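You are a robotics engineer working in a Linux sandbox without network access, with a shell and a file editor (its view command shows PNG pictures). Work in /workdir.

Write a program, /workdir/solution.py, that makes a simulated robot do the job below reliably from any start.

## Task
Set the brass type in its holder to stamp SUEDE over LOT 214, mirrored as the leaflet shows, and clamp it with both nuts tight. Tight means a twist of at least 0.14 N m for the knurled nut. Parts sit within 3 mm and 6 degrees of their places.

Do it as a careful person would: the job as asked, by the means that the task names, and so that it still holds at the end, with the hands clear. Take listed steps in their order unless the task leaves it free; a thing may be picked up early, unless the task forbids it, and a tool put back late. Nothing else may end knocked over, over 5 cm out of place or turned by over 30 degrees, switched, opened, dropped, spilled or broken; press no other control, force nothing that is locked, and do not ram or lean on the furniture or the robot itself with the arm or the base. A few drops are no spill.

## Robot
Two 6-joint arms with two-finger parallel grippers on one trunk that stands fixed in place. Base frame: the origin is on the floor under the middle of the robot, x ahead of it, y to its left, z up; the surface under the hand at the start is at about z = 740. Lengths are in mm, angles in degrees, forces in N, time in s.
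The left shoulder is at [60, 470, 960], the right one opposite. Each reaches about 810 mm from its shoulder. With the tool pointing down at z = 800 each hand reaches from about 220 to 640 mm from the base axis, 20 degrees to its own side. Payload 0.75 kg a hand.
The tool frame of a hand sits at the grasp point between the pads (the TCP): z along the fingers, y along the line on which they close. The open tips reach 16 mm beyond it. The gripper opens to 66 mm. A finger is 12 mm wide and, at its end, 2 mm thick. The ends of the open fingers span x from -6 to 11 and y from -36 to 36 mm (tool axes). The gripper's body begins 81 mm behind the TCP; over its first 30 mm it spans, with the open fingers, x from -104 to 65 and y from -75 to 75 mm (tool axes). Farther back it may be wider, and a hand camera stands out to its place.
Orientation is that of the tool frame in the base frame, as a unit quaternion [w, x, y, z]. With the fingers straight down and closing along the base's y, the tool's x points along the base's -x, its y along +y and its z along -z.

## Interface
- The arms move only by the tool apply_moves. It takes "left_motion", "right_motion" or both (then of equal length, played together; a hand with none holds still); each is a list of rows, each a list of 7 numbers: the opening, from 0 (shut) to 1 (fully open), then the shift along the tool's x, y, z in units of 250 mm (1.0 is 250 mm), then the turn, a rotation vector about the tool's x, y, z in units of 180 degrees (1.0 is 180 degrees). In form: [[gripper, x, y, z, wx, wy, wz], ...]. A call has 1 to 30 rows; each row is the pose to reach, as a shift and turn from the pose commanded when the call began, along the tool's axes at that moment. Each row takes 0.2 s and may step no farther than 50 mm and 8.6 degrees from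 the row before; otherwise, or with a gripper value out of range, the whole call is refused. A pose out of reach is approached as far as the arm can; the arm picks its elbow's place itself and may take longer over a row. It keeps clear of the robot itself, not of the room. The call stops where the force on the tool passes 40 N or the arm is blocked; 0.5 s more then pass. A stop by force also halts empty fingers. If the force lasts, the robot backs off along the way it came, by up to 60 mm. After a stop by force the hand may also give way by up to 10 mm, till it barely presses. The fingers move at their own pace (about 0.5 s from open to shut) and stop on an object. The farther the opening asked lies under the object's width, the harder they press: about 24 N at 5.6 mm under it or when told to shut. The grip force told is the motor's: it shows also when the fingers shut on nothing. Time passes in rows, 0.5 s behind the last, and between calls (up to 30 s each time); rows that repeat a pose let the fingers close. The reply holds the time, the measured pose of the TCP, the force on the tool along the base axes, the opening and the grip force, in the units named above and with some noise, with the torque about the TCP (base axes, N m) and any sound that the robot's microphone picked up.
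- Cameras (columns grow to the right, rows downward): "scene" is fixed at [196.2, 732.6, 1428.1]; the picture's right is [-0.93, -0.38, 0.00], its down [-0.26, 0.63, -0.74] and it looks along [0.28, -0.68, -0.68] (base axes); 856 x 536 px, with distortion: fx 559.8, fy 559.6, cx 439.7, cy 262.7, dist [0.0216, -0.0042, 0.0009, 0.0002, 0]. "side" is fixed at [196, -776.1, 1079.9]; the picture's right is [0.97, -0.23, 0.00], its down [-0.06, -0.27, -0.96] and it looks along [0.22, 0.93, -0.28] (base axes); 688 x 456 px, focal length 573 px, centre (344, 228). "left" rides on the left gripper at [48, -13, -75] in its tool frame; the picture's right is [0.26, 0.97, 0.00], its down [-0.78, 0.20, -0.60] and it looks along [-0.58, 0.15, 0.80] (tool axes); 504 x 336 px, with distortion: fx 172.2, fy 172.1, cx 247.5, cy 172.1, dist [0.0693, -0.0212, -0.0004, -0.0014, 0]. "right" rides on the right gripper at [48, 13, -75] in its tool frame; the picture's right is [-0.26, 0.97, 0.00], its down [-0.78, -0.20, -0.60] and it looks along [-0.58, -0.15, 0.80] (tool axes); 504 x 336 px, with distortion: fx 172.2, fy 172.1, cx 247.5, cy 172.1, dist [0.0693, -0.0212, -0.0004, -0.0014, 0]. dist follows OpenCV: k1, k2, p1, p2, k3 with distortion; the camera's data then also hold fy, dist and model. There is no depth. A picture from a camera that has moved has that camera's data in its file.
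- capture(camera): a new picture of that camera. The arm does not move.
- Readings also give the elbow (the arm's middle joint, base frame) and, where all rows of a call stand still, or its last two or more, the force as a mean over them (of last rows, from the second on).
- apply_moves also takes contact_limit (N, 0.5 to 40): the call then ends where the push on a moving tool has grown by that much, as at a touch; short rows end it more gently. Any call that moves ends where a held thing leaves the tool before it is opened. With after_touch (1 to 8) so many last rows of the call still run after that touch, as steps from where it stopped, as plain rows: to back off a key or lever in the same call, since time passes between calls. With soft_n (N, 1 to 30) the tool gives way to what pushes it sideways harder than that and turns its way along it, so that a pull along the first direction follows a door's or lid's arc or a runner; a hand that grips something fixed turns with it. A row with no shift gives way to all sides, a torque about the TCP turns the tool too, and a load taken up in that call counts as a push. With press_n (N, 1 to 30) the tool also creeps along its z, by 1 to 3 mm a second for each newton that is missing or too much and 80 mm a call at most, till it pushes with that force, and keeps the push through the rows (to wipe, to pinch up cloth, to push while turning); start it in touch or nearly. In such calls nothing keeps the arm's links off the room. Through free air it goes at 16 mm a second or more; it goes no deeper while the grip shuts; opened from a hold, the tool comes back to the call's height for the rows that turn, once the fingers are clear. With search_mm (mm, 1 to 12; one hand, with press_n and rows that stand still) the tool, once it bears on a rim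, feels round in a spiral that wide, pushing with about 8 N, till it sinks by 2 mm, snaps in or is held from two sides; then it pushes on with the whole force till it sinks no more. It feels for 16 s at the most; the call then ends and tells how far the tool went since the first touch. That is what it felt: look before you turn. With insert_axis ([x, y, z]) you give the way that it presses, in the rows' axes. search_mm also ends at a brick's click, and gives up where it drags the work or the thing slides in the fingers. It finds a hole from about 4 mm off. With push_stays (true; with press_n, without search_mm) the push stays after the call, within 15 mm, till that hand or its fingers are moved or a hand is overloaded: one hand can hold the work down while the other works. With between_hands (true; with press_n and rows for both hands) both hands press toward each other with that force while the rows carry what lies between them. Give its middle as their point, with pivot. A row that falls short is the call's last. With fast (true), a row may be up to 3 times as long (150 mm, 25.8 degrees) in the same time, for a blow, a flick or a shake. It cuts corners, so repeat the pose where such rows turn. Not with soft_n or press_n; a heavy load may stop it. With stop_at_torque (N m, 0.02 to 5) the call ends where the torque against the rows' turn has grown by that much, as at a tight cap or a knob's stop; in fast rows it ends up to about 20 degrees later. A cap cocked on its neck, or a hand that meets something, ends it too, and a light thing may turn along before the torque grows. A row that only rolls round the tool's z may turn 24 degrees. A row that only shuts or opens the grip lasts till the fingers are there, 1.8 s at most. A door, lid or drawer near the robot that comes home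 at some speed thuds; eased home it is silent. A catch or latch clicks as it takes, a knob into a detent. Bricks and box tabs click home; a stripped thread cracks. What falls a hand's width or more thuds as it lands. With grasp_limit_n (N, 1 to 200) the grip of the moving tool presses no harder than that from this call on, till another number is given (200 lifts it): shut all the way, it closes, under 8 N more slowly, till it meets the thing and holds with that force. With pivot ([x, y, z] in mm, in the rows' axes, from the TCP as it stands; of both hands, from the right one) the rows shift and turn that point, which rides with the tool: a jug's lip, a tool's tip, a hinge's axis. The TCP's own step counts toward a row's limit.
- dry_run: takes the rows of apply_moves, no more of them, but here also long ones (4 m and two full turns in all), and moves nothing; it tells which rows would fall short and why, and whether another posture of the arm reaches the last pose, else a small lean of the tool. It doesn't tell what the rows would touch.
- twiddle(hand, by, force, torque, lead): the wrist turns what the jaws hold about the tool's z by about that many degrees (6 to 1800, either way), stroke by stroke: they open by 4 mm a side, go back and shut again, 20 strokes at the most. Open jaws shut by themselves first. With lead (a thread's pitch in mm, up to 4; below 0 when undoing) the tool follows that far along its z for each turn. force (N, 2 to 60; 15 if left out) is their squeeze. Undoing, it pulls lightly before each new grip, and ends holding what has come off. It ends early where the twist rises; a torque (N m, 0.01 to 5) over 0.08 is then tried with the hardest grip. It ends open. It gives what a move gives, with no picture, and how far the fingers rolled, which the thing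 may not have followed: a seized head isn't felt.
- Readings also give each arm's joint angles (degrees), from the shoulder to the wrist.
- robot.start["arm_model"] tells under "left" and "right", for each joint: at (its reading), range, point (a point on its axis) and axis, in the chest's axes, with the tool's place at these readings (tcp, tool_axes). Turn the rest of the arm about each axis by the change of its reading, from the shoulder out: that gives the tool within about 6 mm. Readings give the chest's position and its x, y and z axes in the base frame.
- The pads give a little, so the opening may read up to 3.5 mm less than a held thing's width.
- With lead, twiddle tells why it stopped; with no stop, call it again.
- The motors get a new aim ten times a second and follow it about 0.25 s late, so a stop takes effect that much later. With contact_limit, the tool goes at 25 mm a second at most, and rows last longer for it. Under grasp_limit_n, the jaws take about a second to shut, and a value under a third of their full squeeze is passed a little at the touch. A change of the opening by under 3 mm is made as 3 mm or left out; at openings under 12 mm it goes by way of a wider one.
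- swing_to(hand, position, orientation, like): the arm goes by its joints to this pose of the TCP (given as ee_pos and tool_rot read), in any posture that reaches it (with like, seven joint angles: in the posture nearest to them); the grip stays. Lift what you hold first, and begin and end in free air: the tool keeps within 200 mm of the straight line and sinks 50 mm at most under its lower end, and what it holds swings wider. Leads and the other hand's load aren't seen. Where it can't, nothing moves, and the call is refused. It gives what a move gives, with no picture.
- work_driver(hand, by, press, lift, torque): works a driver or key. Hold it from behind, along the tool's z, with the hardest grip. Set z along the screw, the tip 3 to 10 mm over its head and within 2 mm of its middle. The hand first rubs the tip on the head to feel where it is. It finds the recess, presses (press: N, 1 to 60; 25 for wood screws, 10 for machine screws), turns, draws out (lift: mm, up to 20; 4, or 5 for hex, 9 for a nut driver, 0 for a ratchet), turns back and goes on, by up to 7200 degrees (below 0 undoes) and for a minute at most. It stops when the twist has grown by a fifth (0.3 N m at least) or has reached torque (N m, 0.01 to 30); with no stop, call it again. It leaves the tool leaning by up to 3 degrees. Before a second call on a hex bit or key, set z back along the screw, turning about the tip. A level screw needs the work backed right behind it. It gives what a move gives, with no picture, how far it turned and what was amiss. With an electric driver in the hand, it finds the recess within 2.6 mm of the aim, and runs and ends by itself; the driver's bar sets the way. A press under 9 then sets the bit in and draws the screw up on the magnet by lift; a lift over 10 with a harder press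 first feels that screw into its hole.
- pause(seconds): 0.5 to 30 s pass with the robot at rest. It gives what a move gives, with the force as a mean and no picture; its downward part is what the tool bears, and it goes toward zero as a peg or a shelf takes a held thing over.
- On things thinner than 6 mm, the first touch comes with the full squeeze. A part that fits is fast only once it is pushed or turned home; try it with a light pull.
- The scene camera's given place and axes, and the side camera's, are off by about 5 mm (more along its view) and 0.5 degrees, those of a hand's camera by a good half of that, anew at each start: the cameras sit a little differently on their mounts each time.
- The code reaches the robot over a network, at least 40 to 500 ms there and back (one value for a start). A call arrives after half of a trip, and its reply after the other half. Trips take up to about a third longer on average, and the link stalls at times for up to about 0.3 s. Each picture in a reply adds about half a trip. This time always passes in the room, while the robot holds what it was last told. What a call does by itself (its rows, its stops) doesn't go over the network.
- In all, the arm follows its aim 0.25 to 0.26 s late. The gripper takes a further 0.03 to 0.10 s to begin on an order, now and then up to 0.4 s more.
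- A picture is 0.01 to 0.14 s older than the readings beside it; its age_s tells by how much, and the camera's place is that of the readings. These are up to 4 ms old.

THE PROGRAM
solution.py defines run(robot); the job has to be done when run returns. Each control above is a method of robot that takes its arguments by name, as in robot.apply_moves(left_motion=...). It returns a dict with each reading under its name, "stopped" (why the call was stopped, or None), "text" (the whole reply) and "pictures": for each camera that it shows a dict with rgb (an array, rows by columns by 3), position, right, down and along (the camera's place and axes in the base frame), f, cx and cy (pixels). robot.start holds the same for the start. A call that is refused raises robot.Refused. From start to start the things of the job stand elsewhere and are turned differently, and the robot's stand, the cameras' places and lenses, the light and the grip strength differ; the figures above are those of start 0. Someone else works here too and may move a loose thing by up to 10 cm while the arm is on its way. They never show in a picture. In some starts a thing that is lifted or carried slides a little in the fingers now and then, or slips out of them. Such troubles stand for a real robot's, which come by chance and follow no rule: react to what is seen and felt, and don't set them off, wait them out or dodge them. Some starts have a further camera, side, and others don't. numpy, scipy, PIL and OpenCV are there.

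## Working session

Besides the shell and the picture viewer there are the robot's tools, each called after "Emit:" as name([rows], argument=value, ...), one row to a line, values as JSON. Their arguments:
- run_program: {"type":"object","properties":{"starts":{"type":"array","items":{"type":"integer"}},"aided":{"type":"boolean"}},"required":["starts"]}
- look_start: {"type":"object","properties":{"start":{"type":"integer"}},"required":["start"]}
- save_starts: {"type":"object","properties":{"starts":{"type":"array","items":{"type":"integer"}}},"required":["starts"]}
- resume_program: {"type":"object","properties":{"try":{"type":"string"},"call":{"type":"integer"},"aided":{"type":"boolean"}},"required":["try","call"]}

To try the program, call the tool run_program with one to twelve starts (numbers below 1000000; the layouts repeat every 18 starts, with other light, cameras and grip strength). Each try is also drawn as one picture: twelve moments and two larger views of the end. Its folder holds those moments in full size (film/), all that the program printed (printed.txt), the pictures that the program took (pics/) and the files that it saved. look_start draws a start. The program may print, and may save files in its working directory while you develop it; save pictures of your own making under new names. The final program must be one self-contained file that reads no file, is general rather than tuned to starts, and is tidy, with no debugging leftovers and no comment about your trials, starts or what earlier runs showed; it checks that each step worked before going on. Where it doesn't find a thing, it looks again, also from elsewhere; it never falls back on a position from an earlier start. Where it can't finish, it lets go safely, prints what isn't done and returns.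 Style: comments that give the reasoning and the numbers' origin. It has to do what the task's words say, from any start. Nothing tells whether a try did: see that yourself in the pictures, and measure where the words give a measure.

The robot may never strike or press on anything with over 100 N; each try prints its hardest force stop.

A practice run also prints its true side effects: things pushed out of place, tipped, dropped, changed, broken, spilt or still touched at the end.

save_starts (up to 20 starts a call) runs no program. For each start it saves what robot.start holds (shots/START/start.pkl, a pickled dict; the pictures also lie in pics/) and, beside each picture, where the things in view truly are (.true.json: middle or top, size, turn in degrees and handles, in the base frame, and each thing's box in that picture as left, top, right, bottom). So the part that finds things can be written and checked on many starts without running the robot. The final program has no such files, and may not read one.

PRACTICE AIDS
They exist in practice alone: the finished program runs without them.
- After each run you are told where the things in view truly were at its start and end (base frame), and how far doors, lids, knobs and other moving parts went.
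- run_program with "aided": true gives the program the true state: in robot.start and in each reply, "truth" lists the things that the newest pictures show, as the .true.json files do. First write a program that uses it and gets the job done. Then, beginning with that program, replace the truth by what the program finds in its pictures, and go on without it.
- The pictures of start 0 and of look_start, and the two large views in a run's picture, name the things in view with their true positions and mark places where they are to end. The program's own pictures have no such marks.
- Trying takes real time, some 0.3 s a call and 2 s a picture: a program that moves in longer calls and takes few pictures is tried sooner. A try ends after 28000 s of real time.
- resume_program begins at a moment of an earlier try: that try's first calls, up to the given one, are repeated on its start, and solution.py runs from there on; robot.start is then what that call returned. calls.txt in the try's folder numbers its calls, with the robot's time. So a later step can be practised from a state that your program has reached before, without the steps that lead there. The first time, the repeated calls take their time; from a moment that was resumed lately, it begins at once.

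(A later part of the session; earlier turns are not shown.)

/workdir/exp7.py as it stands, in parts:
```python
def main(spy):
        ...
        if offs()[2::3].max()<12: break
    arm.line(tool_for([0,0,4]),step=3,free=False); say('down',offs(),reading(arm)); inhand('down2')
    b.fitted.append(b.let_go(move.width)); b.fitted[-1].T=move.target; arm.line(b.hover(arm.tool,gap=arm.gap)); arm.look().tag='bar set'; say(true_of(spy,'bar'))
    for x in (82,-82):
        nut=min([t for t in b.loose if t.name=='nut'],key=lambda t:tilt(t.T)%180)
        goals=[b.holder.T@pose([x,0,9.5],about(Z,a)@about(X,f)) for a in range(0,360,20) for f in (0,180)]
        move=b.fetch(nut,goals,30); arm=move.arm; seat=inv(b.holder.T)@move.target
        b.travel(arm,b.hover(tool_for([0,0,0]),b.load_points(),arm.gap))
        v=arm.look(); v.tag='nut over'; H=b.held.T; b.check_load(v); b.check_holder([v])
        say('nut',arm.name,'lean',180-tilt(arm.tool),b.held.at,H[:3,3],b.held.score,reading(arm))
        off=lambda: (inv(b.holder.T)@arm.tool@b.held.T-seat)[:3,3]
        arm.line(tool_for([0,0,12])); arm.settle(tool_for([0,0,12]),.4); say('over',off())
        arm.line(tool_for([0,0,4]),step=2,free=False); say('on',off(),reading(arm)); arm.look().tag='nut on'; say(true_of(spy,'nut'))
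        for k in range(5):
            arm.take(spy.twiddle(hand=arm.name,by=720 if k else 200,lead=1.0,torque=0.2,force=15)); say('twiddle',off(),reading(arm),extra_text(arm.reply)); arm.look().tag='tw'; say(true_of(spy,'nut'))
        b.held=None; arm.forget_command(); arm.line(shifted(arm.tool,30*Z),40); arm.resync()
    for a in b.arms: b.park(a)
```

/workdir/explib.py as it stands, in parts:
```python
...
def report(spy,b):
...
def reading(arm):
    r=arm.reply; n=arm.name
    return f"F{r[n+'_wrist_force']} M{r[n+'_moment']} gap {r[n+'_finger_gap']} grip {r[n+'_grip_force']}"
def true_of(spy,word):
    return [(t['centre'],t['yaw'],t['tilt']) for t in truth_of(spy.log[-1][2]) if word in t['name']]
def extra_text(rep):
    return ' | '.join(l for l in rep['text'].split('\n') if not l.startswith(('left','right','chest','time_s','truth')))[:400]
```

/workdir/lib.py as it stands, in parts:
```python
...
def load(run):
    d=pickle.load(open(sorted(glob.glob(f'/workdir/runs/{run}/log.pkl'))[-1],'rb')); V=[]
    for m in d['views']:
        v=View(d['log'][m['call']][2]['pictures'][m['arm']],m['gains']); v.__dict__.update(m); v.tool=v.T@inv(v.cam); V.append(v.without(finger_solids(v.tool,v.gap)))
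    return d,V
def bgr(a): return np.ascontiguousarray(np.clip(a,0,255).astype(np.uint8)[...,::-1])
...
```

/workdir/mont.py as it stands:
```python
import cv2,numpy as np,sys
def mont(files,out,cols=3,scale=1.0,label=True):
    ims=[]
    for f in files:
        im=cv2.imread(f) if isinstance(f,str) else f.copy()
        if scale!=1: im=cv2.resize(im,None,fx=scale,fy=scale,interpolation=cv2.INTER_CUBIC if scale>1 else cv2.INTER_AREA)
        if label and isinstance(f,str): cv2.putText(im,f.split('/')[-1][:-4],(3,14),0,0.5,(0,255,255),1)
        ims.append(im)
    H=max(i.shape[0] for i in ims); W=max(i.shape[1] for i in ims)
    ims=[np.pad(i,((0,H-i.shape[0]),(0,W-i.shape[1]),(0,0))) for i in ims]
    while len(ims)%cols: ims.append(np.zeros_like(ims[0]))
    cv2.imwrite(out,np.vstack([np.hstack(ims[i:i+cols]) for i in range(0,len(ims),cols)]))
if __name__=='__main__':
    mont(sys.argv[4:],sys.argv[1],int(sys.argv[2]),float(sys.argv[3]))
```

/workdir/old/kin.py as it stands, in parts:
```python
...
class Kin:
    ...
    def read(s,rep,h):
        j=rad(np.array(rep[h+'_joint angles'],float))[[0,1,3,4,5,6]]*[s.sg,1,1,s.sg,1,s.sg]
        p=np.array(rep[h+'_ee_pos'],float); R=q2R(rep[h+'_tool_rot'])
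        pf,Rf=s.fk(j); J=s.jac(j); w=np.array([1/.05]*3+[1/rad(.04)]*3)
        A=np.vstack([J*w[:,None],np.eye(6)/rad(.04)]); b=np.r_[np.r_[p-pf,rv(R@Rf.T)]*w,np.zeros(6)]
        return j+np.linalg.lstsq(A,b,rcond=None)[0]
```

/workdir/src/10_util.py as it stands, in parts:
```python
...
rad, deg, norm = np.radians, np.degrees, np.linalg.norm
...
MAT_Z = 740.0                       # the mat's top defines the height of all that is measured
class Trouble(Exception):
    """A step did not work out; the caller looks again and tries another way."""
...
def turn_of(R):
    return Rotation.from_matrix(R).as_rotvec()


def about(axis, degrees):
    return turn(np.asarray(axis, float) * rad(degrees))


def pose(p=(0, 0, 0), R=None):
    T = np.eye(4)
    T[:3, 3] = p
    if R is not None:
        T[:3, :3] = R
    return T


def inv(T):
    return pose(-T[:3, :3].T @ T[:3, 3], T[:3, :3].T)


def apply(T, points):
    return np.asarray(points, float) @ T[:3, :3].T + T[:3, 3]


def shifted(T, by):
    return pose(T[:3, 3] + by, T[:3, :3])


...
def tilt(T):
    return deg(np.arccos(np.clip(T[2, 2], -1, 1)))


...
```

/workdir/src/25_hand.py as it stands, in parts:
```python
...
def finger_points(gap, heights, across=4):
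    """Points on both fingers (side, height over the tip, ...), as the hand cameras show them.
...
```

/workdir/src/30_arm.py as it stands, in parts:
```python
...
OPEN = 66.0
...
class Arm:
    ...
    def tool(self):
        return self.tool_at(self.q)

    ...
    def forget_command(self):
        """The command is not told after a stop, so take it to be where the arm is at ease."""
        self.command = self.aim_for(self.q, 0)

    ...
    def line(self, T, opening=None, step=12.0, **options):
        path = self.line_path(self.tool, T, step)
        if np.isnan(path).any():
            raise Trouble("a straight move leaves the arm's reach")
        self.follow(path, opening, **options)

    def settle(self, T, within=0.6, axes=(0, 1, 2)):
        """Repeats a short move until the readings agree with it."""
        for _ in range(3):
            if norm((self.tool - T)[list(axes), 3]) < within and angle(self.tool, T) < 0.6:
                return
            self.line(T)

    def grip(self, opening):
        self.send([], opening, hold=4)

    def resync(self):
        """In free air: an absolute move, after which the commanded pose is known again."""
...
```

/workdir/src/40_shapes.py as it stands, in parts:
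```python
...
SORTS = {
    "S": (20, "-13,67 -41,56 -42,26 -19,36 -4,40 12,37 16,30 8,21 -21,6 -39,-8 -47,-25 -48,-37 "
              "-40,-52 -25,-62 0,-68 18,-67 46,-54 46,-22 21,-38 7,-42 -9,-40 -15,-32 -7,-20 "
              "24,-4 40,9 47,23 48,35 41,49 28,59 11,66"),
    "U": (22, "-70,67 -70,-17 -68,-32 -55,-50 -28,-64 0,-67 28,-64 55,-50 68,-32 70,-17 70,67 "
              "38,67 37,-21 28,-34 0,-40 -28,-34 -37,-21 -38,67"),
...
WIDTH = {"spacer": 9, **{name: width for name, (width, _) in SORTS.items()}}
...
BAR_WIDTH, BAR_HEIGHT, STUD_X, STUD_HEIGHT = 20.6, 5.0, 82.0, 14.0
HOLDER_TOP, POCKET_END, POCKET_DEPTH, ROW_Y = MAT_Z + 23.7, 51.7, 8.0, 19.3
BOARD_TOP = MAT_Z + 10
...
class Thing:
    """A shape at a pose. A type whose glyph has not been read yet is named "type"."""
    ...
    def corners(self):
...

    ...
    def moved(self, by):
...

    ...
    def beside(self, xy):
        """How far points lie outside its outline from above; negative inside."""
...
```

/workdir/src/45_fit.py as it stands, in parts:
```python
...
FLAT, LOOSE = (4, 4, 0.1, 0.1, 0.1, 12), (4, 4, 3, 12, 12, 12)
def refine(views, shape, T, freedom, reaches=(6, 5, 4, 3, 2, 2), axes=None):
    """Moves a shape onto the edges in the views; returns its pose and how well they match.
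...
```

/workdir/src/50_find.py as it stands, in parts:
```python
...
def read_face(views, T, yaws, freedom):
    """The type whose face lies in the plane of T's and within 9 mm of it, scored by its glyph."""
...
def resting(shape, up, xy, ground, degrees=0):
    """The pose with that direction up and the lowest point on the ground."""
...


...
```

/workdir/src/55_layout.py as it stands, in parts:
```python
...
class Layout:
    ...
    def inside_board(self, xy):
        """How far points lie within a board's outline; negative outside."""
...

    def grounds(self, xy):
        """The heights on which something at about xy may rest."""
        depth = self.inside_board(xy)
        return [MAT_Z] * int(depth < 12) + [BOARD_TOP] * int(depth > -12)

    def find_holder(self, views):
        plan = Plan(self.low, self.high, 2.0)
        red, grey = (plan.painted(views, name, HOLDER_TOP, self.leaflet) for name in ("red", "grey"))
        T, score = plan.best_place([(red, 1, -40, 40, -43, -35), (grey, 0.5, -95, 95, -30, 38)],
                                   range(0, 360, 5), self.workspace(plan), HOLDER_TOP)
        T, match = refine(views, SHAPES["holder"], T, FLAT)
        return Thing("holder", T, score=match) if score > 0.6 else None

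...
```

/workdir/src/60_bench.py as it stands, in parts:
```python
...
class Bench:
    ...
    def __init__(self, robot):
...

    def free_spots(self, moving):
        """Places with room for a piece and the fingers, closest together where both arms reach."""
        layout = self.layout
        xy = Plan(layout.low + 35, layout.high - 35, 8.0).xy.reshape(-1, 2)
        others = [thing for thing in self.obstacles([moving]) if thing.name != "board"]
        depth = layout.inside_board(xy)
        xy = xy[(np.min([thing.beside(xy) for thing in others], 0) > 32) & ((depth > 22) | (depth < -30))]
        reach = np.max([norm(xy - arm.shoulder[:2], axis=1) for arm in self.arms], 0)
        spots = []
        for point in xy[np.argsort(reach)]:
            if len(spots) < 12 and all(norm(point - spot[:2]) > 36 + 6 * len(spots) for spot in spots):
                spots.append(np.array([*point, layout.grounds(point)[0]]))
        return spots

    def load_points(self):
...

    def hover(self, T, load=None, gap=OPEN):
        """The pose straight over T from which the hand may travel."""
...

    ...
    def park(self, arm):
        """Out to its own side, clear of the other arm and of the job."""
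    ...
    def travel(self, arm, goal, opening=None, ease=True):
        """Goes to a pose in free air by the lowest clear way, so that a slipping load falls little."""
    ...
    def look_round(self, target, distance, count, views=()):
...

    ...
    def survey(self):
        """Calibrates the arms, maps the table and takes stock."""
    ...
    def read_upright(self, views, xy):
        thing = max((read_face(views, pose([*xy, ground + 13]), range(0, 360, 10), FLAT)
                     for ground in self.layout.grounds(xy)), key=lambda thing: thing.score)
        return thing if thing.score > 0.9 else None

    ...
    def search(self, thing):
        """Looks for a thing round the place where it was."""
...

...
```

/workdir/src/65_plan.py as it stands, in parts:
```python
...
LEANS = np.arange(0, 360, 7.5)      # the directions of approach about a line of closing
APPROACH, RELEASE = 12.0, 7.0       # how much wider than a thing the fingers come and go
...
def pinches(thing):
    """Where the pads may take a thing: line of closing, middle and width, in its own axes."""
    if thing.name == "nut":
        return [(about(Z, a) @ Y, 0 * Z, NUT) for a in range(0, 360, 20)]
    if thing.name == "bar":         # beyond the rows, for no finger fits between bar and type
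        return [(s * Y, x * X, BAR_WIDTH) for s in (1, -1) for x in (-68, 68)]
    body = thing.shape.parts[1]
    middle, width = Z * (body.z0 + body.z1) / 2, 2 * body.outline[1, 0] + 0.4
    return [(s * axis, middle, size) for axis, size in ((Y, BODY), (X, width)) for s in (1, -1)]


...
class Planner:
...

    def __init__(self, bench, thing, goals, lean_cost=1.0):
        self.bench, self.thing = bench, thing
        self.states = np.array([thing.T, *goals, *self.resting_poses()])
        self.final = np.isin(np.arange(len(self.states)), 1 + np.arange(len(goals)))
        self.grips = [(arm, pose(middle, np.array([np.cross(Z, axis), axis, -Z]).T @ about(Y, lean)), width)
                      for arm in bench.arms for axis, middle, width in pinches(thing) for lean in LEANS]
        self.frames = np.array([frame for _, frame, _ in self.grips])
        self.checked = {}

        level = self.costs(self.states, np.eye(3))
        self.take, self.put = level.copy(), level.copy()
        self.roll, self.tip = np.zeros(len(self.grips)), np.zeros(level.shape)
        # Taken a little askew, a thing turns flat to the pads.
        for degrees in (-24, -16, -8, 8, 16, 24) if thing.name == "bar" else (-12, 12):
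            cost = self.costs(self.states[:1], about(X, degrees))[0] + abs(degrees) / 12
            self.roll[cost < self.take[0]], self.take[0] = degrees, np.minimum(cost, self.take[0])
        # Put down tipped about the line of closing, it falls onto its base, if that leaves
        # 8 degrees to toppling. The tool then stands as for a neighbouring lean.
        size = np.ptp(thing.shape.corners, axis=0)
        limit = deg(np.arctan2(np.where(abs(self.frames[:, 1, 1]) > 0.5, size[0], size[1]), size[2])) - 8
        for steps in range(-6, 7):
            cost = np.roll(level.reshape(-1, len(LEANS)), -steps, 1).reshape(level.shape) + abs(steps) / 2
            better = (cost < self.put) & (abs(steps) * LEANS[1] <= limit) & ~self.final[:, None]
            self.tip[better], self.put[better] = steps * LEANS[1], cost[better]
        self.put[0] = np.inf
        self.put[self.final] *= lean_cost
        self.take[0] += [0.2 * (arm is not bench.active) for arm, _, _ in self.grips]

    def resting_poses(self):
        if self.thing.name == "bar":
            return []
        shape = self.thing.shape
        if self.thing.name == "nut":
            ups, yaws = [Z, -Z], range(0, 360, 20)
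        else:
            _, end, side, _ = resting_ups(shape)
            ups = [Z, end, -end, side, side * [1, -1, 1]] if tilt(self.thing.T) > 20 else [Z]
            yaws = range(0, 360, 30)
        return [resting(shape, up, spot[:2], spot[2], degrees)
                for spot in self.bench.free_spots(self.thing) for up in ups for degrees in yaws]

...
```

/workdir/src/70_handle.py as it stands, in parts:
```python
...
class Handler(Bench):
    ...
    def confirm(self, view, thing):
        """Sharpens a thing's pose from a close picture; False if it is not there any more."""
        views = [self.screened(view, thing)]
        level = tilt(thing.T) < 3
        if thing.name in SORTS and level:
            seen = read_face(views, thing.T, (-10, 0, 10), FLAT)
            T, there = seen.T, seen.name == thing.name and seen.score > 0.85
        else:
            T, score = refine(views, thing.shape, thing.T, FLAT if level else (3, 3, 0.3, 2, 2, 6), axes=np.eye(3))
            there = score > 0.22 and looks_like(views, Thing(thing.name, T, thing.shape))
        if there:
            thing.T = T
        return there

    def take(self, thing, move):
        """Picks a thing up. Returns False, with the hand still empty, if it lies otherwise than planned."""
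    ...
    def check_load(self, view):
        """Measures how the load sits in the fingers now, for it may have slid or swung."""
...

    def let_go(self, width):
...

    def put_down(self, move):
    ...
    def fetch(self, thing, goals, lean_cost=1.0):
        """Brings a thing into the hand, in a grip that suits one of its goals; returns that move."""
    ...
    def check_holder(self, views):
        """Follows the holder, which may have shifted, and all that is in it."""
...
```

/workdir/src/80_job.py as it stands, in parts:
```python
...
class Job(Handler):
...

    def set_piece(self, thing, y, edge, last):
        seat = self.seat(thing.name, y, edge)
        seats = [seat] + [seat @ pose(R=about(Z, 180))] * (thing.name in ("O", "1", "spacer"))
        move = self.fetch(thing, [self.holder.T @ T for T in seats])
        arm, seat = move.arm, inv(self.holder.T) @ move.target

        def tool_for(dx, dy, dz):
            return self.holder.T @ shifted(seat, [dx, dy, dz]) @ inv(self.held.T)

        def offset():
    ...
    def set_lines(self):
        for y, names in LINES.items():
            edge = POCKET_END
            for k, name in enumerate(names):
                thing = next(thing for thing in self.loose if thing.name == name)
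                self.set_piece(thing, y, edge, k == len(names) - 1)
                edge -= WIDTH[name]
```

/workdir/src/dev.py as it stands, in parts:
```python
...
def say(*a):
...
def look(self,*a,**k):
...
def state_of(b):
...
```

```bash
cd /workdir && cat runs/017*/say.txt
```

```text
[67 161s] bar left [69.96  2.16 15.74] lean 10.969215237692026 F[-2.6, 2.2, -9.6] M[-0.08, -0.27, -0.06] gap 20.7 grip 24.5
[68 161s] lifted [-0.1  -0.33 -0.52] [-1.64 -0.61  0.33] 0.41 tilt 6.441539632182287 [([536.0, 73.0, 777.0], -89.0, 17)]
[69 164s] Traceback (most recent call last):
  File "solution.py", line 1764, in run
    try: main(spy)
         ~~~~^^^^^
  File "solution.py", line 1817, in main
    b.travel(arm,b.hover(tool_for([0,0,0]),b.load_points(),arm.gap))
    ~~~~~~~~^^^^^^^^^^^^^^^^^^^^^^^^^^^^^^^^^^^^^^^^^^^^^^^^^^^^^^^^
  File "solution.py", line 1224, in travel
    return arm.follow(path, opening, ease)
           ~~~~~~~~~~^^^^^^^^^^^^^^^^^^^^^
  File "solution.py", line 1749, in follow
    q0,b0=self.q,self.band(self.q); _follow(self,path,opening,ease,free,**o)
                                    ~~~~~~~^^^^^^^^^^^^^^^^^^^^^^^^^^^^^^^^^
  File "solution.py", line 557, in follow
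    self.send(commands, opening, **options)
    ~~~~~~~~~^^^^^^^^^^^^^^^^^^^^^^^^^^^^^^
  File "solution.py", line 541, in send
    raise Trouble(f"the {self.name} arm was stopped: {self.reply['stopped']}")
<run_path>.Trouble: the left arm was stopped: stopped in row 9 (left hand): the held thing left the tool; the commanded pose is now the measured one
```

```bash
cd /workdir
cat > m19.py <<'EOF'
exec(open('/workdir/lib.py').read())
d,V=load('017_start0')
ims=[bgr(255*(np.clip(v.rgb,0,255)/255)**.8) for v in V[-2:]]
cv2.imwrite('o.png',np.hstack(ims))
print(d['log'][-1][2]['text'][:300]); print(d['log'][-1][2]['stopped'])
print([(t['name'],t['size'],t['foot_top_z']) for t in d['log'][0][2]['truth'] if 'type' not in t['name']] if isinstance(d['log'][0][2]['truth'],list) else d['log'][0][2]['truth'].keys())
EOF
python3 m19.py
```

```text
time_s: 164.1
left_ee_pos: [500.9, 116.2, 827.3]
left_tool_rot: [0.068, -0.336, 0.939, 0.024]
left_wrist_force: [7.5, -6.4, 1.2]
left_moment: [0.15, 0.29, 0.05]
left_finger_gap: 0.0
left_grip_force: 18.9
left_joint angles: [41.6, 50.8, 0.0, 54.3, -8.5, 73.7, 83.3]
left_elbow: [262.2, 291.2, 1102.9]

stopped in row 9 (left hand): the held thing left the tool; the commanded pose is now the measured one
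[('spacer block', [9.0, 22.0, 20.0], [737.0, 763.0]), ('clamp bar', [190.0, 21.0, 5.0], [756.0, 761.0]), ('knurled nut', [22.0, 22.0, 9.0], [737.0, 765.0]), ('knurled nut', [22.0, 22.0, 9.0], [740.0, 749.0])]
```

View /workdir/o.png

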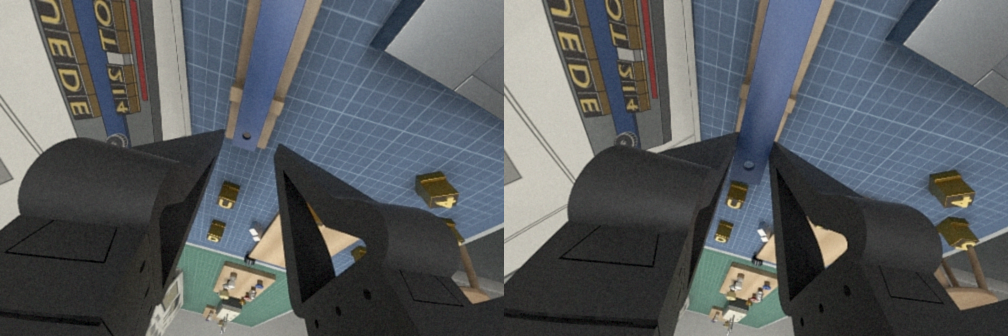

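```bash
cd /workdir && python3 - <<'EOF'
s=open('/workdir/src/65_plan.py').read()
s=s.replace('''    if thing.name == "bar":         # beyond the rows, for no finger fits between bar and type
        return [(s * Y, x * X, BAR_WIDTH) for s in (1, -1) for x in (-68, 68)]''','''    if thing.name == "bar":         # in balance, and high: no finger fits between bar and type
        return [(s * Y, 3 * Z, BAR_WIDTH) for s in (1, -1)]''')
s=s.replace("def __init__(self, bench, thing, goals, lean_cost=1.0):","def __init__(self, bench, thing, goals, lean_cost=1.0, holds=None):")
s=s.replace("for arm in bench.arms for axis, middle, width in pinches(thing) for lean in LEANS]","for arm in bench.arms for axis, middle, width in holds or pinches(thing) for lean in LEANS]")
open('/workdir/src/65_plan.py','w').write(s)

s=open('/workdir/src/55_layout.py').read()
a,b=s.index('    def grounds('),s.index('    def find_holder')
s=s[:a]+s[b:]
open('/workdir/src/55_layout.py','w').write(s)
s=open('/workdir/src/60_bench.py').read()
s=s.replace("self.layout.grounds(","self.grounds(").replace("layout.grounds(point)[0]","self.grounds(point)[0]")
s=s.replace('''    def free_spots(''','''    def grounds(self, xy):
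        """The heights on which something at about xy may rest."""
        board, holder = self.layout.inside_board(xy), -self.holder.beside(xy)
        return ([MAT_Z] * int(max(board, holder) < 12) + [BOARD_TOP] * int(board > -12)
                + [HOLDER_TOP] * int(holder > -8) + [HOLDER_TOP - POCKET_DEPTH] * int(holder > 8))

    def free_spots(''')
open('/workdir/src/60_bench.py','w').write(s)

s=open('/workdir/src/70_handle.py').read()
s+='''
    def recover(self):
        """Brings the hand into free air, open and empty. Returns what it has let go of, if anything."""
        arm, thing = self.active, None
        if arm:
            if self.held:
                thing, self.held = self.held.moved(arm.tool), None
            arm.grip(max(arm.gap + RELEASE, 25))
            top = self.hover(arm.tool, gap=OPEN)
            if top[2, 3] > arm.tool[2, 3]:
                arm.line(top, ease=False, free=False)
            arm.resync()
        return thing

    def insist(self, step, *details):
        """Runs a step again after each trouble, having looked anew for what went astray."""
        for tries_left in range(5, -1, -1):
            try:
                return step(*details)
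            except Trouble as trouble:
                say('TROUBLE', trouble)
                if not tries_left:
                    raise
                astray = self.recover() or getattr(trouble, "thing", None)
                if astray:
                    self.search(astray)
'''
open('/workdir/src/70_handle.py','w').write(s)
s=open('/workdir/src/80_job.py').read()
s=s.replace('''    def set_piece(self, thing, y, edge, last):
''','''    def find(self, name):
        things = [thing for thing in self.loose if thing.name == name]
        if not things and name in SORTS:
            for thing in sorted((t for t in self.loose if t.name == "type"),
                                key=lambda t: abs(np.ptp(t.shape.corners[:, 0]) + 0.4 - WIDTH[name])):
                self.stand_up(thing)
                return self.find(name)
        if not things:
            raise Trouble(f"no {name} was found")
        return things[0]

    def stand_up(self, thing):
        goals = [resting(thing.shape, Z, spot[:2], spot[2], degrees)
                 for spot in self.free_spots(thing) for degrees in range(0, 360, 30)]
        thing = self.put_down(self.fetch(thing, goals, stand=True))

    def set_piece(self, name, y, edge, last):
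        thing = self.find(name)
''').replace('''                thing = next(thing for thing in self.loose if thing.name == name)
                self.set_piece(thing, y''','''                self.insist(self.set_piece, name, y''')
open('/workdir/src/80_job.py','w').write(s)

# standing an unread type up: any upright resting pose is a goal
s=open('/workdir/src/65_plan.py').read()
s=s.replace('''        self.put[0] = np.inf
        self.put[self.final] *= lean_cost
''','''        self.put[0] = np.inf
        self.put[self.final] *= lean_cost
        if not goals:                   # it is only to be stood up, anywhere
            self.final[1:] = self.states[1:, 2, 2] > 0.99
''').replace("if tilt(self.thing.T) > 20 else [Z]","if tilt(self.thing.T) > 20 else [Z]")
open('/workdir/src/65_plan.py','w').write(s)
s=open('/workdir/src/80_job.py').read()
a,b=s.index('    def stand_up('),s.index('    def set_piece')
s=s[:a]+s[b:]
s=s.replace("                self.stand_up(thing)\n","                self.put_down(self.fetch(thing, []))\n")
open('/workdir/src/80_job.py','w').write(s)
s=open('/workdir/src/70_handle.py').read()
s=s.replace('''        if thing.name in SORTS and level:
            seen = read_face(views, thing.T, (-10, 0, 10), FLAT)
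            T, there = seen.T, seen.name == thing.name and seen.score > 0.85
''','''        if thing.kind == "type" and level:
            seen = read_face(views, thing.T, (-10, 0, 10), FLAT)
            T, there = seen.T, seen.name == thing.name and seen.score > 0.85
''')
open('/workdir/src/70_handle.py','w').write(s)
EOF
cat > exp8.py <<'EOF'
def bar_step(b):
    spy=b.robot
    bar=b.find('bar')
    move=b.fetch(bar,[b.holder.T@pose([0,0,22],about(Z,a)) for a in (0,180)])
    arm=move.arm; say('bar',arm.name,move.grasp[:3,3],'lean',180-tilt(arm.tool),reading(arm))
    def inhand(tag):
        v=arm.look(); v.tag=tag; H=b.held.T
        T,s=refine([v],b.held.shape,arm.tool@H,(1,.7,.5,8,8,1),(12,9,6,4,3,2,2),axes=arm.tool[:3,:3]); b.held.T=inv(arm.tool)@T
        DUMP[tag]=T
        say(tag,(b.held.T-H)[:3,3],deg(turn_of(b.held.T[:3,:3]@H[:3,:3].T)),round(s,2),'tilt',round(tilt(T),1),T[:3,3],true_of(spy,'bar')); return v
    inhand('lifted')
    seat=inv(b.holder.T)@move.target
    tool_for=lambda d: b.holder.T@shifted(seat,d)@inv(b.held.T)
    def offs():
        L=inv(b.holder.T)@arm.tool@b.held.T
        return (apply(L,[[-82,0,0],[82,0,0]])-apply(seat,[[-82,0,0],[82,0,0]])).ravel()
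    b.travel(arm,b.hover(tool_for([0,0,0]),b.load_points(),arm.gap))
    b.check_holder([inhand('over')])
    dz=HOLDER_TOP+18.7-apply(tool_for([0,0,0]),finger_points(arm.gap,[0]).reshape(-1,3))[:,2].min()
    arm.line(tool_for([0,0,dz+1])); b.check_holder([inhand('low')]); arm.settle(tool_for([0,0,dz]),.3); say('dz',dz,'offs',offs())
    bar=b.let_go(move.width); bar.T=shifted(move.target,-19.5*Z); b.fitted.append(bar); arm.line(b.hover(arm.tool,gap=arm.gap)); arm.look().tag='bar set'; say(true_of(spy,'bar'))
    for x in (82,-82):
        for v in b.look_round(apply(b.holder.T,[x,0,5]),110,2): v.tag='bar end'
def nut_step(b,x):
    spy=b.robot
    nut=b.find('nut')
    goals=[b.holder.T@pose([x,0,9.5],about(Z,a)@about(X,f)) for a in range(0,360,20) for f in (0,180)]
    move=b.fetch(nut,goals,30); arm=move.arm; seat=inv(b.holder.T)@move.target
    tool_for=lambda d: b.holder.T@shifted(seat,d)@inv(b.held.T)
    b.travel(arm,b.hover(tool_for([0,0,0]),b.load_points(),arm.gap))
    v=arm.look(); v.tag='nut over'; H=b.held.T; b.check_load(v); b.check_holder([v])
    say('nut',arm.name,'lean',180-tilt(arm.tool),b.held.at,H[:3,3],b.held.score,reading(arm))
    H=b.held.T
    off=lambda: (inv(b.holder.T)@arm.tool@H-seat)[:3,3]
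    arm.line(tool_for([0,0,12])); arm.settle(tool_for([0,0,12]),.4); say('over',off())
    DUMP[f'nut{x}']=(len(spy.log)-1,state_of(b),arm.name,arm.command,H)
    arm.line(tool_for([0,0,4]),step=2,free=False); say('on',off(),reading(arm)); arm.look().tag='nut on'; say(true_of(spy,'nut'))
    for k in range(4):
        arm.take(spy.twiddle(hand=arm.name,by=900 if k else 200,lead=1.0,torque=0.2,force=15)); say('twiddle',off(),reading(arm),extra_text(arm.reply)); arm.look().tag='tw'; say(true_of(spy,'nut'))
    b.fitted.append(Thing('nut',move.target)); b.held=None; arm.forget_command(); b.recover()
def main(spy):
    b=Job(spy); b.survey(); DUMP['state']=state_of(b); report(spy,b)
    b.set_lines(); DUMP['lines']=state_of(b); DUMP['lines at']=(len(spy.log)-1,[a.command for a in b.arms],b.active.name)
    b.insist(bar_step,b)
    for x in (82,-82): b.insist(nut_step,b,x)
    for a in b.arms: b.park(a)
EOF
./build.sh explib.py exp8.py
```

```text
(no output)
```

Emit:
run_program(starts=[0,4,7], aided=true)

```text
start 0: the program ran to its end; ended at 394 s after 155 calls; force stops 0; side effects: none; picture: runs/018_start0/film.png
truly, at the start (base frame, mm): type holder middle [375.0, 50.0, 759.0], turned -8.0 degrees; brass type middle [342.0, -41.0, 753.0], turned 138.0 degrees; brass type middle [538.0, 245.0, 753.0], turned 177.0 degrees; brass type middle [587.0, -142.0, 753.0], turned -11.0 degrees; brass type middle [541.0, 339.0, 753.0], turned -7.0 degrees; brass type middle [281.0, 394.0, 753.0], turned -89.0 degrees; brass type middle [315.0, -152.0, 753.0], turned -3.0 degrees; brass type middle [329.0, 293.0, 753.0], turned 4.0 degrees; brass type middle [521.0, -95.0, 753.0], turned -120.0 degrees; spacer block middle [484.0, 307.0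, 750.0], turned -131.0 degrees; brass type middle [308.0, 201.0, 753.0], turned -166.0 degrees; brass type middle [512.0, -155.0, 753.0], turned 16.0 degrees; brass type middle [363.0, 155.0, 753.0], turned 41.0 degrees; clamp bar middle [535.0, 70.0, 758.0], turned -90.0 degrees; knurled nut middle [467.0, 413.0, 751.0], turned -118.0 degrees; knurled nut middle [388.0, -304.0, 744.0], turned 95.0 degrees
truly, at the end (base frame, mm): type holder middle [375.0, 50.0, 759.0], turned -8.0 degrees; brass type middle [342.0, -41.0, 753.0], turned 139.0 degrees; brass type middle [538.0, 245.0, 753.0], turned 177.0 degrees; brass type middle [587.0, -142.0, 753.0], turned -11.0 degrees; brass type middle [541.0, 339.0, 753.0], turned -7.0 degrees; brass type middle [281.0, 394.0, 753.0], turned -89.0 degrees; brass type middle [315.0, -152.0, 753.0], turned -3.0 degrees; brass type middle [329.0, 293.0, 753.0], turned 4.0 degrees; brass type middle [521.0, -95.0, 753.0], turned -120.0 degrees; spacer block middle [484.0, 307.0, 750.0], turned -131.0 degrees; brass type middle [308.0, 201.0, 753.0], turned -166.0 degrees; brass type middle [512.0, -155.0, 753.0], turned 16.0 degrees; brass type middle [363.0, 155.0, 753.0], turned 41.0 degrees; clamp bar middle [535.0, 70.0, 758.0], turned -90.0 degrees; knurled nut middle [467.0, 413.0, 751.0], turned -118.0 degrees; knurled nut middle [388.0, -304.0, 744.0], turned 95.0 degrees
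EXC Trouble('no way was found to move the type')

start 4: the program ran to its end; ended at 282 s after 113 calls; force stops 1, the hardest at 41 N; side effects: none; picture: runs/018_start4/film.png
truly, at the start (base frame, mm): type holder middle [407.0, 170.0, 759.0], turned -90.0 degrees; brass type middle [602.0, -190.0, 753.0], turned -39.0 degrees; brass type middle [336.0, 226.0, 753.0], turned -170.0 degrees; brass type middle [527.0, 4.0, 753.0], turned -16.0 degrees; brass type middle [557.0, 503.0, 753.0], turned 151.0 degrees; brass type middle [290.0, 101.0, 753.0], turned 56.0 degrees; brass type middle [326.0, 156.0, 753.0], turned 22.0 degrees; brass type middle [291.0, 314.0, 753.0], turned 85.0 degrees; brass type middle [598.0, -115.0, 753.0], turned -171.0 degrees; spacer block middle [418.0, 302.0, 760.0], turned 172.0 degrees; brass type middle [436.0, 530.0, 753.0], turned -72.0 degrees; brass type middle [478.0, 253.0, 753.0], turned 52.0 degrees; brass type middle [301.0, -110.0, 753.0], turned 136.0 degrees; clamp bar middle [533.0, 173.0, 758.0], turned -89.0 degrees; knurled nut middle [307.0, 440.0, 744.0], turned -79.0 degrees; knurled nut middle [545.0, -48.0, 744.0], turned -25.0 degrees
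truly, at the end (base frame, mm): type holder middle [407.0, 170.0, 759.0], turned -90.0 degrees; brass type middle [602.0, -190.0, 753.0], turned -39.0 degrees; brass type middle [336.0, 226.0, 753.0], turned -170.0 degrees; brass type middle [527.0, 4.0, 753.0], turned -16.0 degrees; brass type middle [557.0, 503.0, 753.0], turned 151.0 degrees; brass type middle [290.0, 101.0, 753.0], turned 56.0 degrees; brass type middle [326.0, 156.0, 753.0], turned 22.0 degrees; brass type middle [291.0, 314.0, 753.0], turned 85.0 degrees; brass type middle [598.0, -115.0, 753.0], turned -171.0 degrees; spacer block middle [418.0, 302.0, 760.0], turned 172.0 degrees; brass type middle [436.0, 530.0, 753.0], turned -72.0 degrees; brass type middle [478.0, 253.0, 753.0], turned 52.0 degrees; brass type middle [301.0, -110.0, 753.0], turned 136.0 degrees; clamp bar middle [533.0, 173.0, 758.0], turned -89.0 degrees; knurled nut middle [307.0, 440.0, 744.0], turned -79.0 degrees; knurled nut middle [545.0, -48.0, 744.0], turned -25.0 degrees
EXC Trouble('the right arm was stopped: stopped in row 8 (right hand): the force on the tool passed its

start 7: the program ran to its end; ended at 695 s after 338 calls; force stops 0; side effects: none; picture: runs/018_start7/film.png
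truly, at the start (base frame, mm): type holder middle [400.0, 200.0, 759.0], turned -1.0 degrees; brass type middle [460.0, -117.0, 763.0], turned 144.0 degrees; brass type middle [578.0, 447.0, 753.0], turned 154.0 degrees; brass type middle [439.0, 108.0, 753.0], turned 5.0 degrees; brass type middle [329.0, 399.0, 753.0], turned 31.0 degrees; brass type middle [515.0, 412.0, 753.0], turned 93.0 degrees; brass type middle [557.0, -18.0, 753.0], turned -129.0 degrees; brass type middle [564.0, 331.0, 753.0], turned -107.0 degrees; brass type middle [492.0, 113.0, 753.0], turned 168.0 degrees; spacer block middle [474.0, 408.0, 760.0], turned -143.0 degrees; brass type middle [524.0, 281.0, 753.0], turned 43.0 degrees; brass type middle [467.0, 63.0, 753.0], turned -77.0 degrees; brass type middle [330.0, -167.0, 753.0], turned -152.0 degrees; clamp bar middle [552.0, 151.0, 758.0], turned -90.0 degrees; knurled nut middle [631.0, 488.0, 744.0], turned 89.0 degrees; knurled nut middle [509.0, -153.0, 744.0], turned 176.0 degrees
truly, at the end (base frame, mm): type holder middle [400.0, 200.0, 759.0], turned -1.0 degrees; brass type middle [442.0, 221.0, 769.0], turned -1.0 degrees; brass type middle [421.0, 222.0, 769.0], turned -1.0 degrees; brass type middle [380.0, 222.0, 769.0], turned -1.0 degrees; brass type middle [401.0, 222.0, 769.0], turned -1.0 degrees; brass type middle [443.0, 182.0, 769.0], turned -1.0 degrees; brass type middle [427.0, 183.0, 769.0], turned -1.0 degrees; brass type middle [410.0, 183.0, 769.0], turned -1.0 degrees; spacer block middle [396.0, 183.0, 766.0], turned -1.0 degrees; brass type middle [506.0, 330.0, 753.0], turned 37.0 degrees; brass type middle [467.0, 63.0, 753.0], turned -77.0 degrees; brass type middle [330.0, -167.0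, 753.0], turned -152.0 degrees; clamp bar middle [552.0, 151.0, 758.0], turned -90.0 degrees; knurled nut middle [631.0, 488.0, 744.0], turned 89.0 degrees; knurled nut middle [509.0, -153.0, 744.0], turned 176.0 degrees; brass numeral middle [448.0, 332.0, 763.0], turned -90.0 degrees
EXC Trouble('no 2 was found')
```

```bash
cd /workdir && cut -c1-330 runs/018_start0/say.txt | tail -n +2
```

```text
[75 182s] S:20 d1.0 s0.95; U:22 d0.4 s0.96; E:19 d0.6 s0.96; D:22 d1.2 s0.98; E:19 d1.4 s0.96; L:15 d1.1 s0.96; O:18 d0.3 s0.95; T:16 d0.8 s0.92; spacer:9 d0.9 s0.55 T104/104; 2:15 d0.2 s0.96; 1:12 d0.9 s0.96; 4:17 d0.8 s0.95; nut:22 d0.9 s0.49 T53/50; nut:22 d0.9 s0.67
[84 205s] TROUBLE the S is not where it was expected
[147 378s] TROUBLE no way was found to move the type
[149 383s] TROUBLE no way was found to move the type
[151 387s] TROUBLE no way was found to move the type
[153 390s] TROUBLE no way was found to move the type
[155 394s] TROUBLE no way was found to move the type
[155 394s] Traceback (most recent call last):
  File "solution.py", line 1804, in run
    try: main(spy)
         ~~~~^^^^^
  File "solution.py", line 1883, in main
    b.set_lines(); DUMP['lines']=state_of(b); DUMP['lines at']=(len(spy.log)-1,[a.command for a in b.arms],b.active.name)
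    ~~~~~~~~~~~^^
  File "solution.py", line 1767, in set_lines
    self.insist(self.set_piece, name, y, edge, k == len(names) - 1)
    ~~~~~~~~~~~^^^^^^^^^^^^^^^^^^^^^^^^^^^^^^^^^^^^^^^^^^^^^^^^^^^^
  File "solution.py", line 1683, in insist
    return step(*details)
  File "solution.py", line 1717, in set_piece
    thing = self.find(name)
  File "solution.py", line 1710, in find
    self.put_down(self.fetch(thing, []))
                  ~~~~~~~~~~^^^^^^^^^^^
  File "solution.py", line 1650, in fetch
    move = Planner(self, thing, goals, lean_cost).first_move()
  File "solution.py", line 1559, in first_move
    raise Trouble(f"no way was found to move the {self.thing.name}")
<run_path>.Trouble: no way was found to move the type
```

```bash
cd /workdir && cat > calls.py <<'EOF'
# calls.py run a b [pic.png]: readings of calls a..b, and their pictures
exec(open('/workdir/lib.py').read())
d,V=load(sys.argv[1]); a,b=int(sys.argv[2]),int(sys.argv[3])
for i,(n,kw,rep) in enumerate(d['log']):
    if a<=i<=b and n!='capture':
        h=kw.get('hand') or ('left' if 'left_motion' in kw else 'right')
        print(i,n[:5],h[0],len(kw.get(h+'_motion',[])),rep['time_s'],rep[h+'_ee_pos'],'F',rep[h+'_wrist_force'],rep[h+'_finger_gap'],(rep['stopped'] or '')[:150])
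vs=[v for v in V if a<=v.call<=b][:6]; print([v.call for v in vs])
if vs:
    s=1 if len(vs)<3 else .66
    ims=[cv2.resize(bgr(255*(np.clip(v.rgb,0,255)/255)**.8),None,fx=s,fy=s,interpolation=cv2.INTER_AREA) for v in vs]
    while len(ims)>3 and len(ims)%3: ims.append(0*ims[0])
    cv2.imwrite('o.png',np.vstack([np.hstack(ims[i:i+3]) for i in range(0,len(ims),3)]))
EOF
grep -v '^  File\|^    ' runs/018_start4/say.txt | cut -c1-250 | tail -n +2; python3 calls.py 018_start4 104 113;  grep -v '^  File\|^    ' runs/018_start7/say.txt | cut -c1-200 | tail -n +2; python3 calls.py 018_start0 76 85
```

```text
<run_path>.Trouble: the right arm was stopped: stopped in row 8 (right hand): the force on the tool passed its limit at 41 N (the readings are from after the stop) (hand on the other arm); the commanded pose is now the measured one

104 apply r 30 259.9 [648.6, -105.6, 968.0] F [-24.3, -13.5, -3.4] 65.9 
105 apply r 11 263.0 [650.1, -105.6, 851.1] F [-3.7, -2.3, -0.1] 65.9 
107 apply r 23 269.0 [600.0, -147.5, 817.2] F [2.4, 2.1, -1.0] 65.9 
109 apply r 12 272.9 [578.0, -154.8, 813.2] F [-16.0, -8.4, -3.1] 65.9 
111 apply r 21 278.4 [557.3, -180.6, 831.5] F [6.6, 4.2, -2.7] 65.9 
113 apply r 12 281.3 [546.6, -61.9, 817.6] F [11.8, 11.6, -2.1] 65.9 stopped in row 8 (right hand): the force on the tool passed its limit at 41 N (the readings are from after the stop) (hand on the other arm); the comm
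[106, 108, 110, 112]
[111 262s] S:20 d0.6 s0.94; U:22 d0.7 s0.93; E:19 d0.4 s0.96; D:22 d0.7 s0.91; E:19 d0.7 s0.92; L:15 d1.1 s0.92; O:18 d0.1 s0.97; T:16 d1.0 s0.97; spacer:9 d0.6 s0.43; MISSED brass type [524.0, 281.0,
[136 313s] S left lean 0 gap 15.0 load [-0.38 -0.09 -0.12] [ 0.37 -1.23 -0.17] 0.46 holder [381.48 183.2  763.44] -1.25 0.65 True
[141 323s]   over [-2.4   0.43  9.21] down [-1.65 -0.44  0.64] [-0.8, -0.1, 2.7]
[142 325s]   slid [ 0.11 -1.03  0.81] [-3.9, 1.9, -1.2]
[147 332s]   seen [ 0.37 -0.6   0.15] [-1.32 -0.84 -0.12] 0.52 holder [381.34 183.18 763.45] -1.17
[157 360s] U left lean 0 gap 15.0 load [-0.26 -0.15  0.1 ] [ 0.53 -0.98 -0.47] 0.53 holder [381.45 183.21 763.47] -1.2 0.64 True
[162 370s]   over [-3.11 -0.    9.05] down [-2.32 -0.99  0.76] [5.7, -3.6, -0.6]
[163 372s]   slid [ 0.42 -0.73  0.75] [-3.0, 0.4, -2.1]
[168 378s]   seen [ 0.41 -0.26  0.18] [-2.05 -0.96 -0.78] 0.47 holder [381.53 183.19 763.48] -1.21
[177 398s] E left lean 0 gap 15.0 load [ 0.45 -0.22  0.21] [ 0.65  0.48 -0.3 ] 0.57 holder [381.89 183.25 763.49] -1.25 0.64 True
[181 406s]   over [-2.8  -0.33 10.14] down [-5.12 -0.82  0.74] [-5.8, 2.3, -1.9]
[182 408s]   slid [ 0.08 -1.01  0.92] [-7.4, 3.1, -1.5]
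[187 415s]   seen [ 0.13 -0.45  0.54] [-1.81  0.81 -0.5 ] 0.49 holder [381.96 183.23 763.5 ] -1.25
[195 428s] D left lean 0 gap 15.0 load [ 0.22 -0.03  0.37] [ 0.29  0.93 -0.31] 0.53 holder [381.02 183.24 763.53] -1.25 0.62 True
[200 438s]   over [-3.45  0.72  9.46] down [-3.83 -0.41  0.47] [-6.4, 3.5, 1.9]
[201 440s]   slid [ 0.32 -1.14  0.35] [2.0, -3.0, 2.5]
[206 446s]   seen [ 0.08 -0.67  0.54] [-1.69  0.02 -0.71] 0.5 holder [381.53 183.36 763.57] -1.16
[214 460s] E left lean 0 gap 15.0 load [-0.01 -0.12  0.31] [0.32 1.   0.14] 0.56 holder [382.   183.22 763.58] -1.27 0.61 True
[219 469s]   pushed [-0.26 -0.35  8.38]
[220 471s]   over [-3.25  0.5   9.41] down [-0.25 -0.6   0.45] [-3.2, 1.3, 0.0]
[224 476s]   seen [-0.22 -0.32  0.42] [-1.38 -1.71 -0.97] 0.56 holder [382.02 183.28 763.61] -1.28
[235 498s] L left lean 38 gap 14.1 load [-0.6   0.18 -0.48] [0.13 0.01 0.23] 0.5 holder [382.78 183.06 763.57] -1.55 0.38 False
[240 508s]   over [-2.39 -0.84 10.31] down [-3.06 -0.63 -0.11] [14.8, -16.5, 0.1]
[241 510s]   slid [-1.33 -1.26  0.19] [-12.6, 9.7, -1.6]
[246 516s]   seen [ 0.21 -0.05  1.16] [2.64 0.08 1.45] 0.52 holder [381.58 183.36 763.57] -1.92
[273 579s] O left lean 0 gap 15.0 load [-0.47 -0.06 -0.17] [ 0.26 -0.99 -0.11] 0.59 holder [381.51 183.25 763.59] -1.13 0.61 True
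[278 589s]   over [-2.48 -0.09  9.83] down [-2.65 -0.49  0.16] [-1.9, 0.6, -0.4]
[279 591s]   slid [-0.3  -0.66  0.41] [2.6, -3.5, -2.4]
[284 598s]   seen [-0.34 -0.49  0.44] [-2.24 -0.61  0.16] 0.48 holder [381.52 183.16 763.61] -1.06
[295 620s] T left lean 0 gap 15.0 load [0.42 0.17 0.05] [ 0.05 -1.79 -0.27] 0.56 holder [381.26 183.24 763.62] -1.37 0.61 True
[300 629s]   over [-4.19  0.43  9.82] down [-2.86 -0.74  0.28] [-3.5, 1.9, -1.0]
[301 632s]   slid [-0.74 -0.74  0.26] [-4.7, 1.0, -1.6]
[306 638s]   seen [0.08 0.15 0.22] [ 2.21  0.05 -0.13] 0.6 holder [381.28 183.2  763.62] -1.38
[317 663s] spacer left lean 0 gap 14.7 load [-0.19 -0.31  0.  ] [ 0.06  1.41 -0.02] 0.41 holder [381.32 183.23 763.64] -1.49 0.59 True
[322 673s]   over [-2.69 -0.97 10.68] down [-3.35 -0.25 -0.31] [0.0, 0.4, 1.4]
[323 675s]   slid [-1.66 -0.52 -0.32] [-7.1, 5.7, -0.1]
[328 682s]   seen [-1.53 -0.65  0.32] [-0.47  0.01 -0.69] 0.75 holder [381.36 183.26 763.65] -1.3
[328 682s] TROUBLE no 2 was found
[330 684s] TROUBLE no 2 was found
[332 687s] TROUBLE no 2 was found
[334 690s] TROUBLE no 2 was found
[336 692s] TROUBLE no 2 was found
[338 695s] TROUBLE no 2 was found
[338 695s] Traceback (most recent call last):
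<run_path>.Trouble: no 2 was found

76 apply l 30 189.6 [422.7, 77.6, 821.7] F [-13.9, 13.9, 1.9] 28.1 
77 apply l 19 194.2 [339.3, -37.6, 810.3] F [1.2, -3.1, -1.3] 28.1 
79 apply l 3 196.1 [339.5, -35.4, 793.3] F [-10.6, 18.8, 2.9] 28.1 
80 apply l 8 198.4 [342.7, -42.3, 767.1] F [5.6, -11.0, -1.8] 28.1 
81 apply l 5 200.2 [342.4, -41.1, 768.6] F [-7.2, 14.3, -0.8] 28.1 
82 apply l 5 201.9 [343.0, -40.8, 767.8] F [-0.9, 1.2, -2.6] 28.1 
83 apply l 5 203.7 [340.2, -36.9, 762.3] F [-5.4, 10.6, -3.1] 28.1 
84 apply l 4 205.4 [341.0, -37.7, 762.8] F [7.8, -11.9, -0.9] 21.1 
85 apply l 4 207.0 [340.6, -38.2, 763.2] F [-2.2, 2.8, -3.3] 28.1 
[78]
```

View /workdir/o.png

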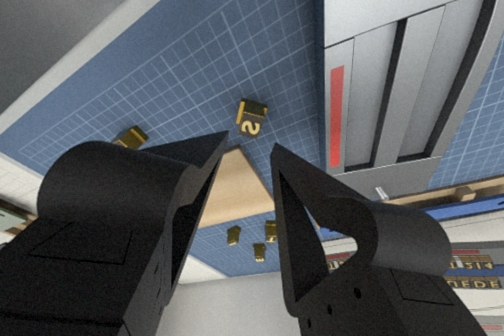

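```bash
cd /workdir && cat > m20.py <<'EOF'
exec(open('/workdir/lib.py').read())
d,V=load('018_start4')
for i in range(36,114):
    n,kw,rep=d['log'][i]
    if n!='capture' and (i>100 or i<50): print(i,list(kw)[0][:5],rep['left_ee_pos'],rep['right_ee_pos'],rep['right_joint angles'])
print([(v.call,v.arm) for v in V][18:])
d,V=load('018_start0')
for f in d['dump']['follow']:
    if 77<=f['call']<=83:
        print(f['call'],'want',deg(f['path'][-1]-f['q0']),'err',deg(f['q']-f['path'][-1]),'bias',deg(f['bias'][:,1:3]).ravel())
EOF
python3 m20.py
```

```text
37 right [265.7, 427.5, 930.1] [412.9, 15.6, 867.2] [51.8, 53.1, 0.0, 42.5, 6.8, 77.2, -37.5]
39 right [265.7, 427.5, 930.2] [439.6, -138.4, 869.5] [40.9, 35.5, 0.0, 74.1, 0.6, 70.8, -97.6]
41 right [265.7, 427.4, 930.2] [535.8, -71.1, 828.0] [44.9, 50.2, 0.0, 58.7, -19.8, 52.6, -141.5]
43 right [265.7, 427.4, 930.3] [419.6, -289.0, 933.1] [30.0, 8.1, 0.0, 105.1, -7.6, 59.7, -43.1]
44 right [265.7, 427.4, 930.4] [269.7, -391.4, 929.1] [20.0, -19.5, 0.0, 136.0, 0.7, 63.8, 21.3]
45 left_ [555.7, 495.8, 842.9] [268.3, -392.1, 928.8] [20.0, -19.6, 0.0, 136.1, 0.7, 63.9, 21.6]
47 left_ [268.0, 427.9, 929.9] [267.1, -392.6, 928.7] [20.0, -19.7, 0.0, 136.3, 0.7, 64.0, 21.6]
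48 right [266.6, 428.0, 929.6] [553.5, -36.5, 814.1] [48.7, 56.6, 0.0, 53.3, -35.2, 47.5, 53.8]
102 right [484.2, 11.2, 772.1] [603.4, -130.7, 825.9] [35.2, 49.3, 0.0, 62.8, -16.0, 40.0, 106.0]
104 right [483.5, 11.4, 772.2] [648.6, -105.6, 968.0] [29.2, 49.9, 0.0, 37.5, 11.1, 54.2, -65.8]
105 right [483.2, 11.4, 772.2] [650.1, -105.6, 851.1] [29.0, 54.6, 0.0, 51.3, 16.2, 35.8, -78.7]
107 right [482.8, 11.3, 772.1] [600.0, -147.5, 817.2] [32.7, 45.8, 0.0, 72.5, -12.4, 29.3, -123.6]
109 right [482.6, 11.2, 772.1] [578.0, -154.8, 813.2] [29.9, 58.5, 0.0, 42.1, 4.4, 72.4, -155.4]
111 right [482.3, 11.2, 772.1] [557.3, -180.6, 831.5] [33.3, 36.4, 0.0, 86.4, -18.6, 29.2, -49.6]
113 right [484.5, 16.5, 772.8] [546.6, -61.9, 817.6] [42.4, 49.0, 0.0, 64.6, -12.2, 38.7, -23.2]
[(42, 'right'), (46, 'left'), (49, 'right'), (51, 'right'), (54, 'left'), (56, 'left'), (58, 'left'), (61, 'left'), (63, 'left'), (65, 'left'), (67, 'left'), (69, 'left'), (71, 'left'), (73, 'left'), (75, 'left'), (77, 'left'), (80, 'left'), (82, 'left'), (84, 'left'), (86, 'left'), (88, 'left'), (90, 'left'), (92, 'left'), (94, 'left'), (97, 'left'), (101, 'right'), (103, 'right'), (106, 'right'), (108, 'right'), (110, 'right'), (112, 'right')]
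77 want [-54.68  16.23 -33.79  38.4   -1.91 144.4 ] err [-0.01 -0.16  0.14 -0.05  0.02 -0.15] bias [-0.06 -0.14  0.14  0.07]
79 want [ 0.01  1.44  0.06  0.18 -1.45 -0.67] err [0.01 0.24 0.09 0.26 0.27 0.05] bias [ 0.03 -0.14  0.19  0.07]
80 want [ 0.14  3.43 -1.31 -0.21 -2.72 -0.05] err [-0.07  0.13 -0.34 -0.08 -0.16  0.05] bias [ 0.08 -0.21  0.22 -0.05]
81 want [ 0.07 -0.13  0.34  0.08  0.16 -0.05] err [-0.05 -0.04 -0.33 -0.04  0.34  0.11] bias [ 0.08 -0.32  0.22 -0.12]
82 want [ 0.05  0.04  0.33  0.04 -0.34 -0.11] err [-0.02 -0.   -0.24  0.09  0.14 -0.24] bias [ 0.08 -0.41  0.22 -0.17]
83 want [ 0.02  0.    0.24 -0.09 -0.14  0.24] err [-0.03  0.    0.82 -0.08 -0.16  0.37] bias [ 0.08 -0.41  0.22 -0.17]
```

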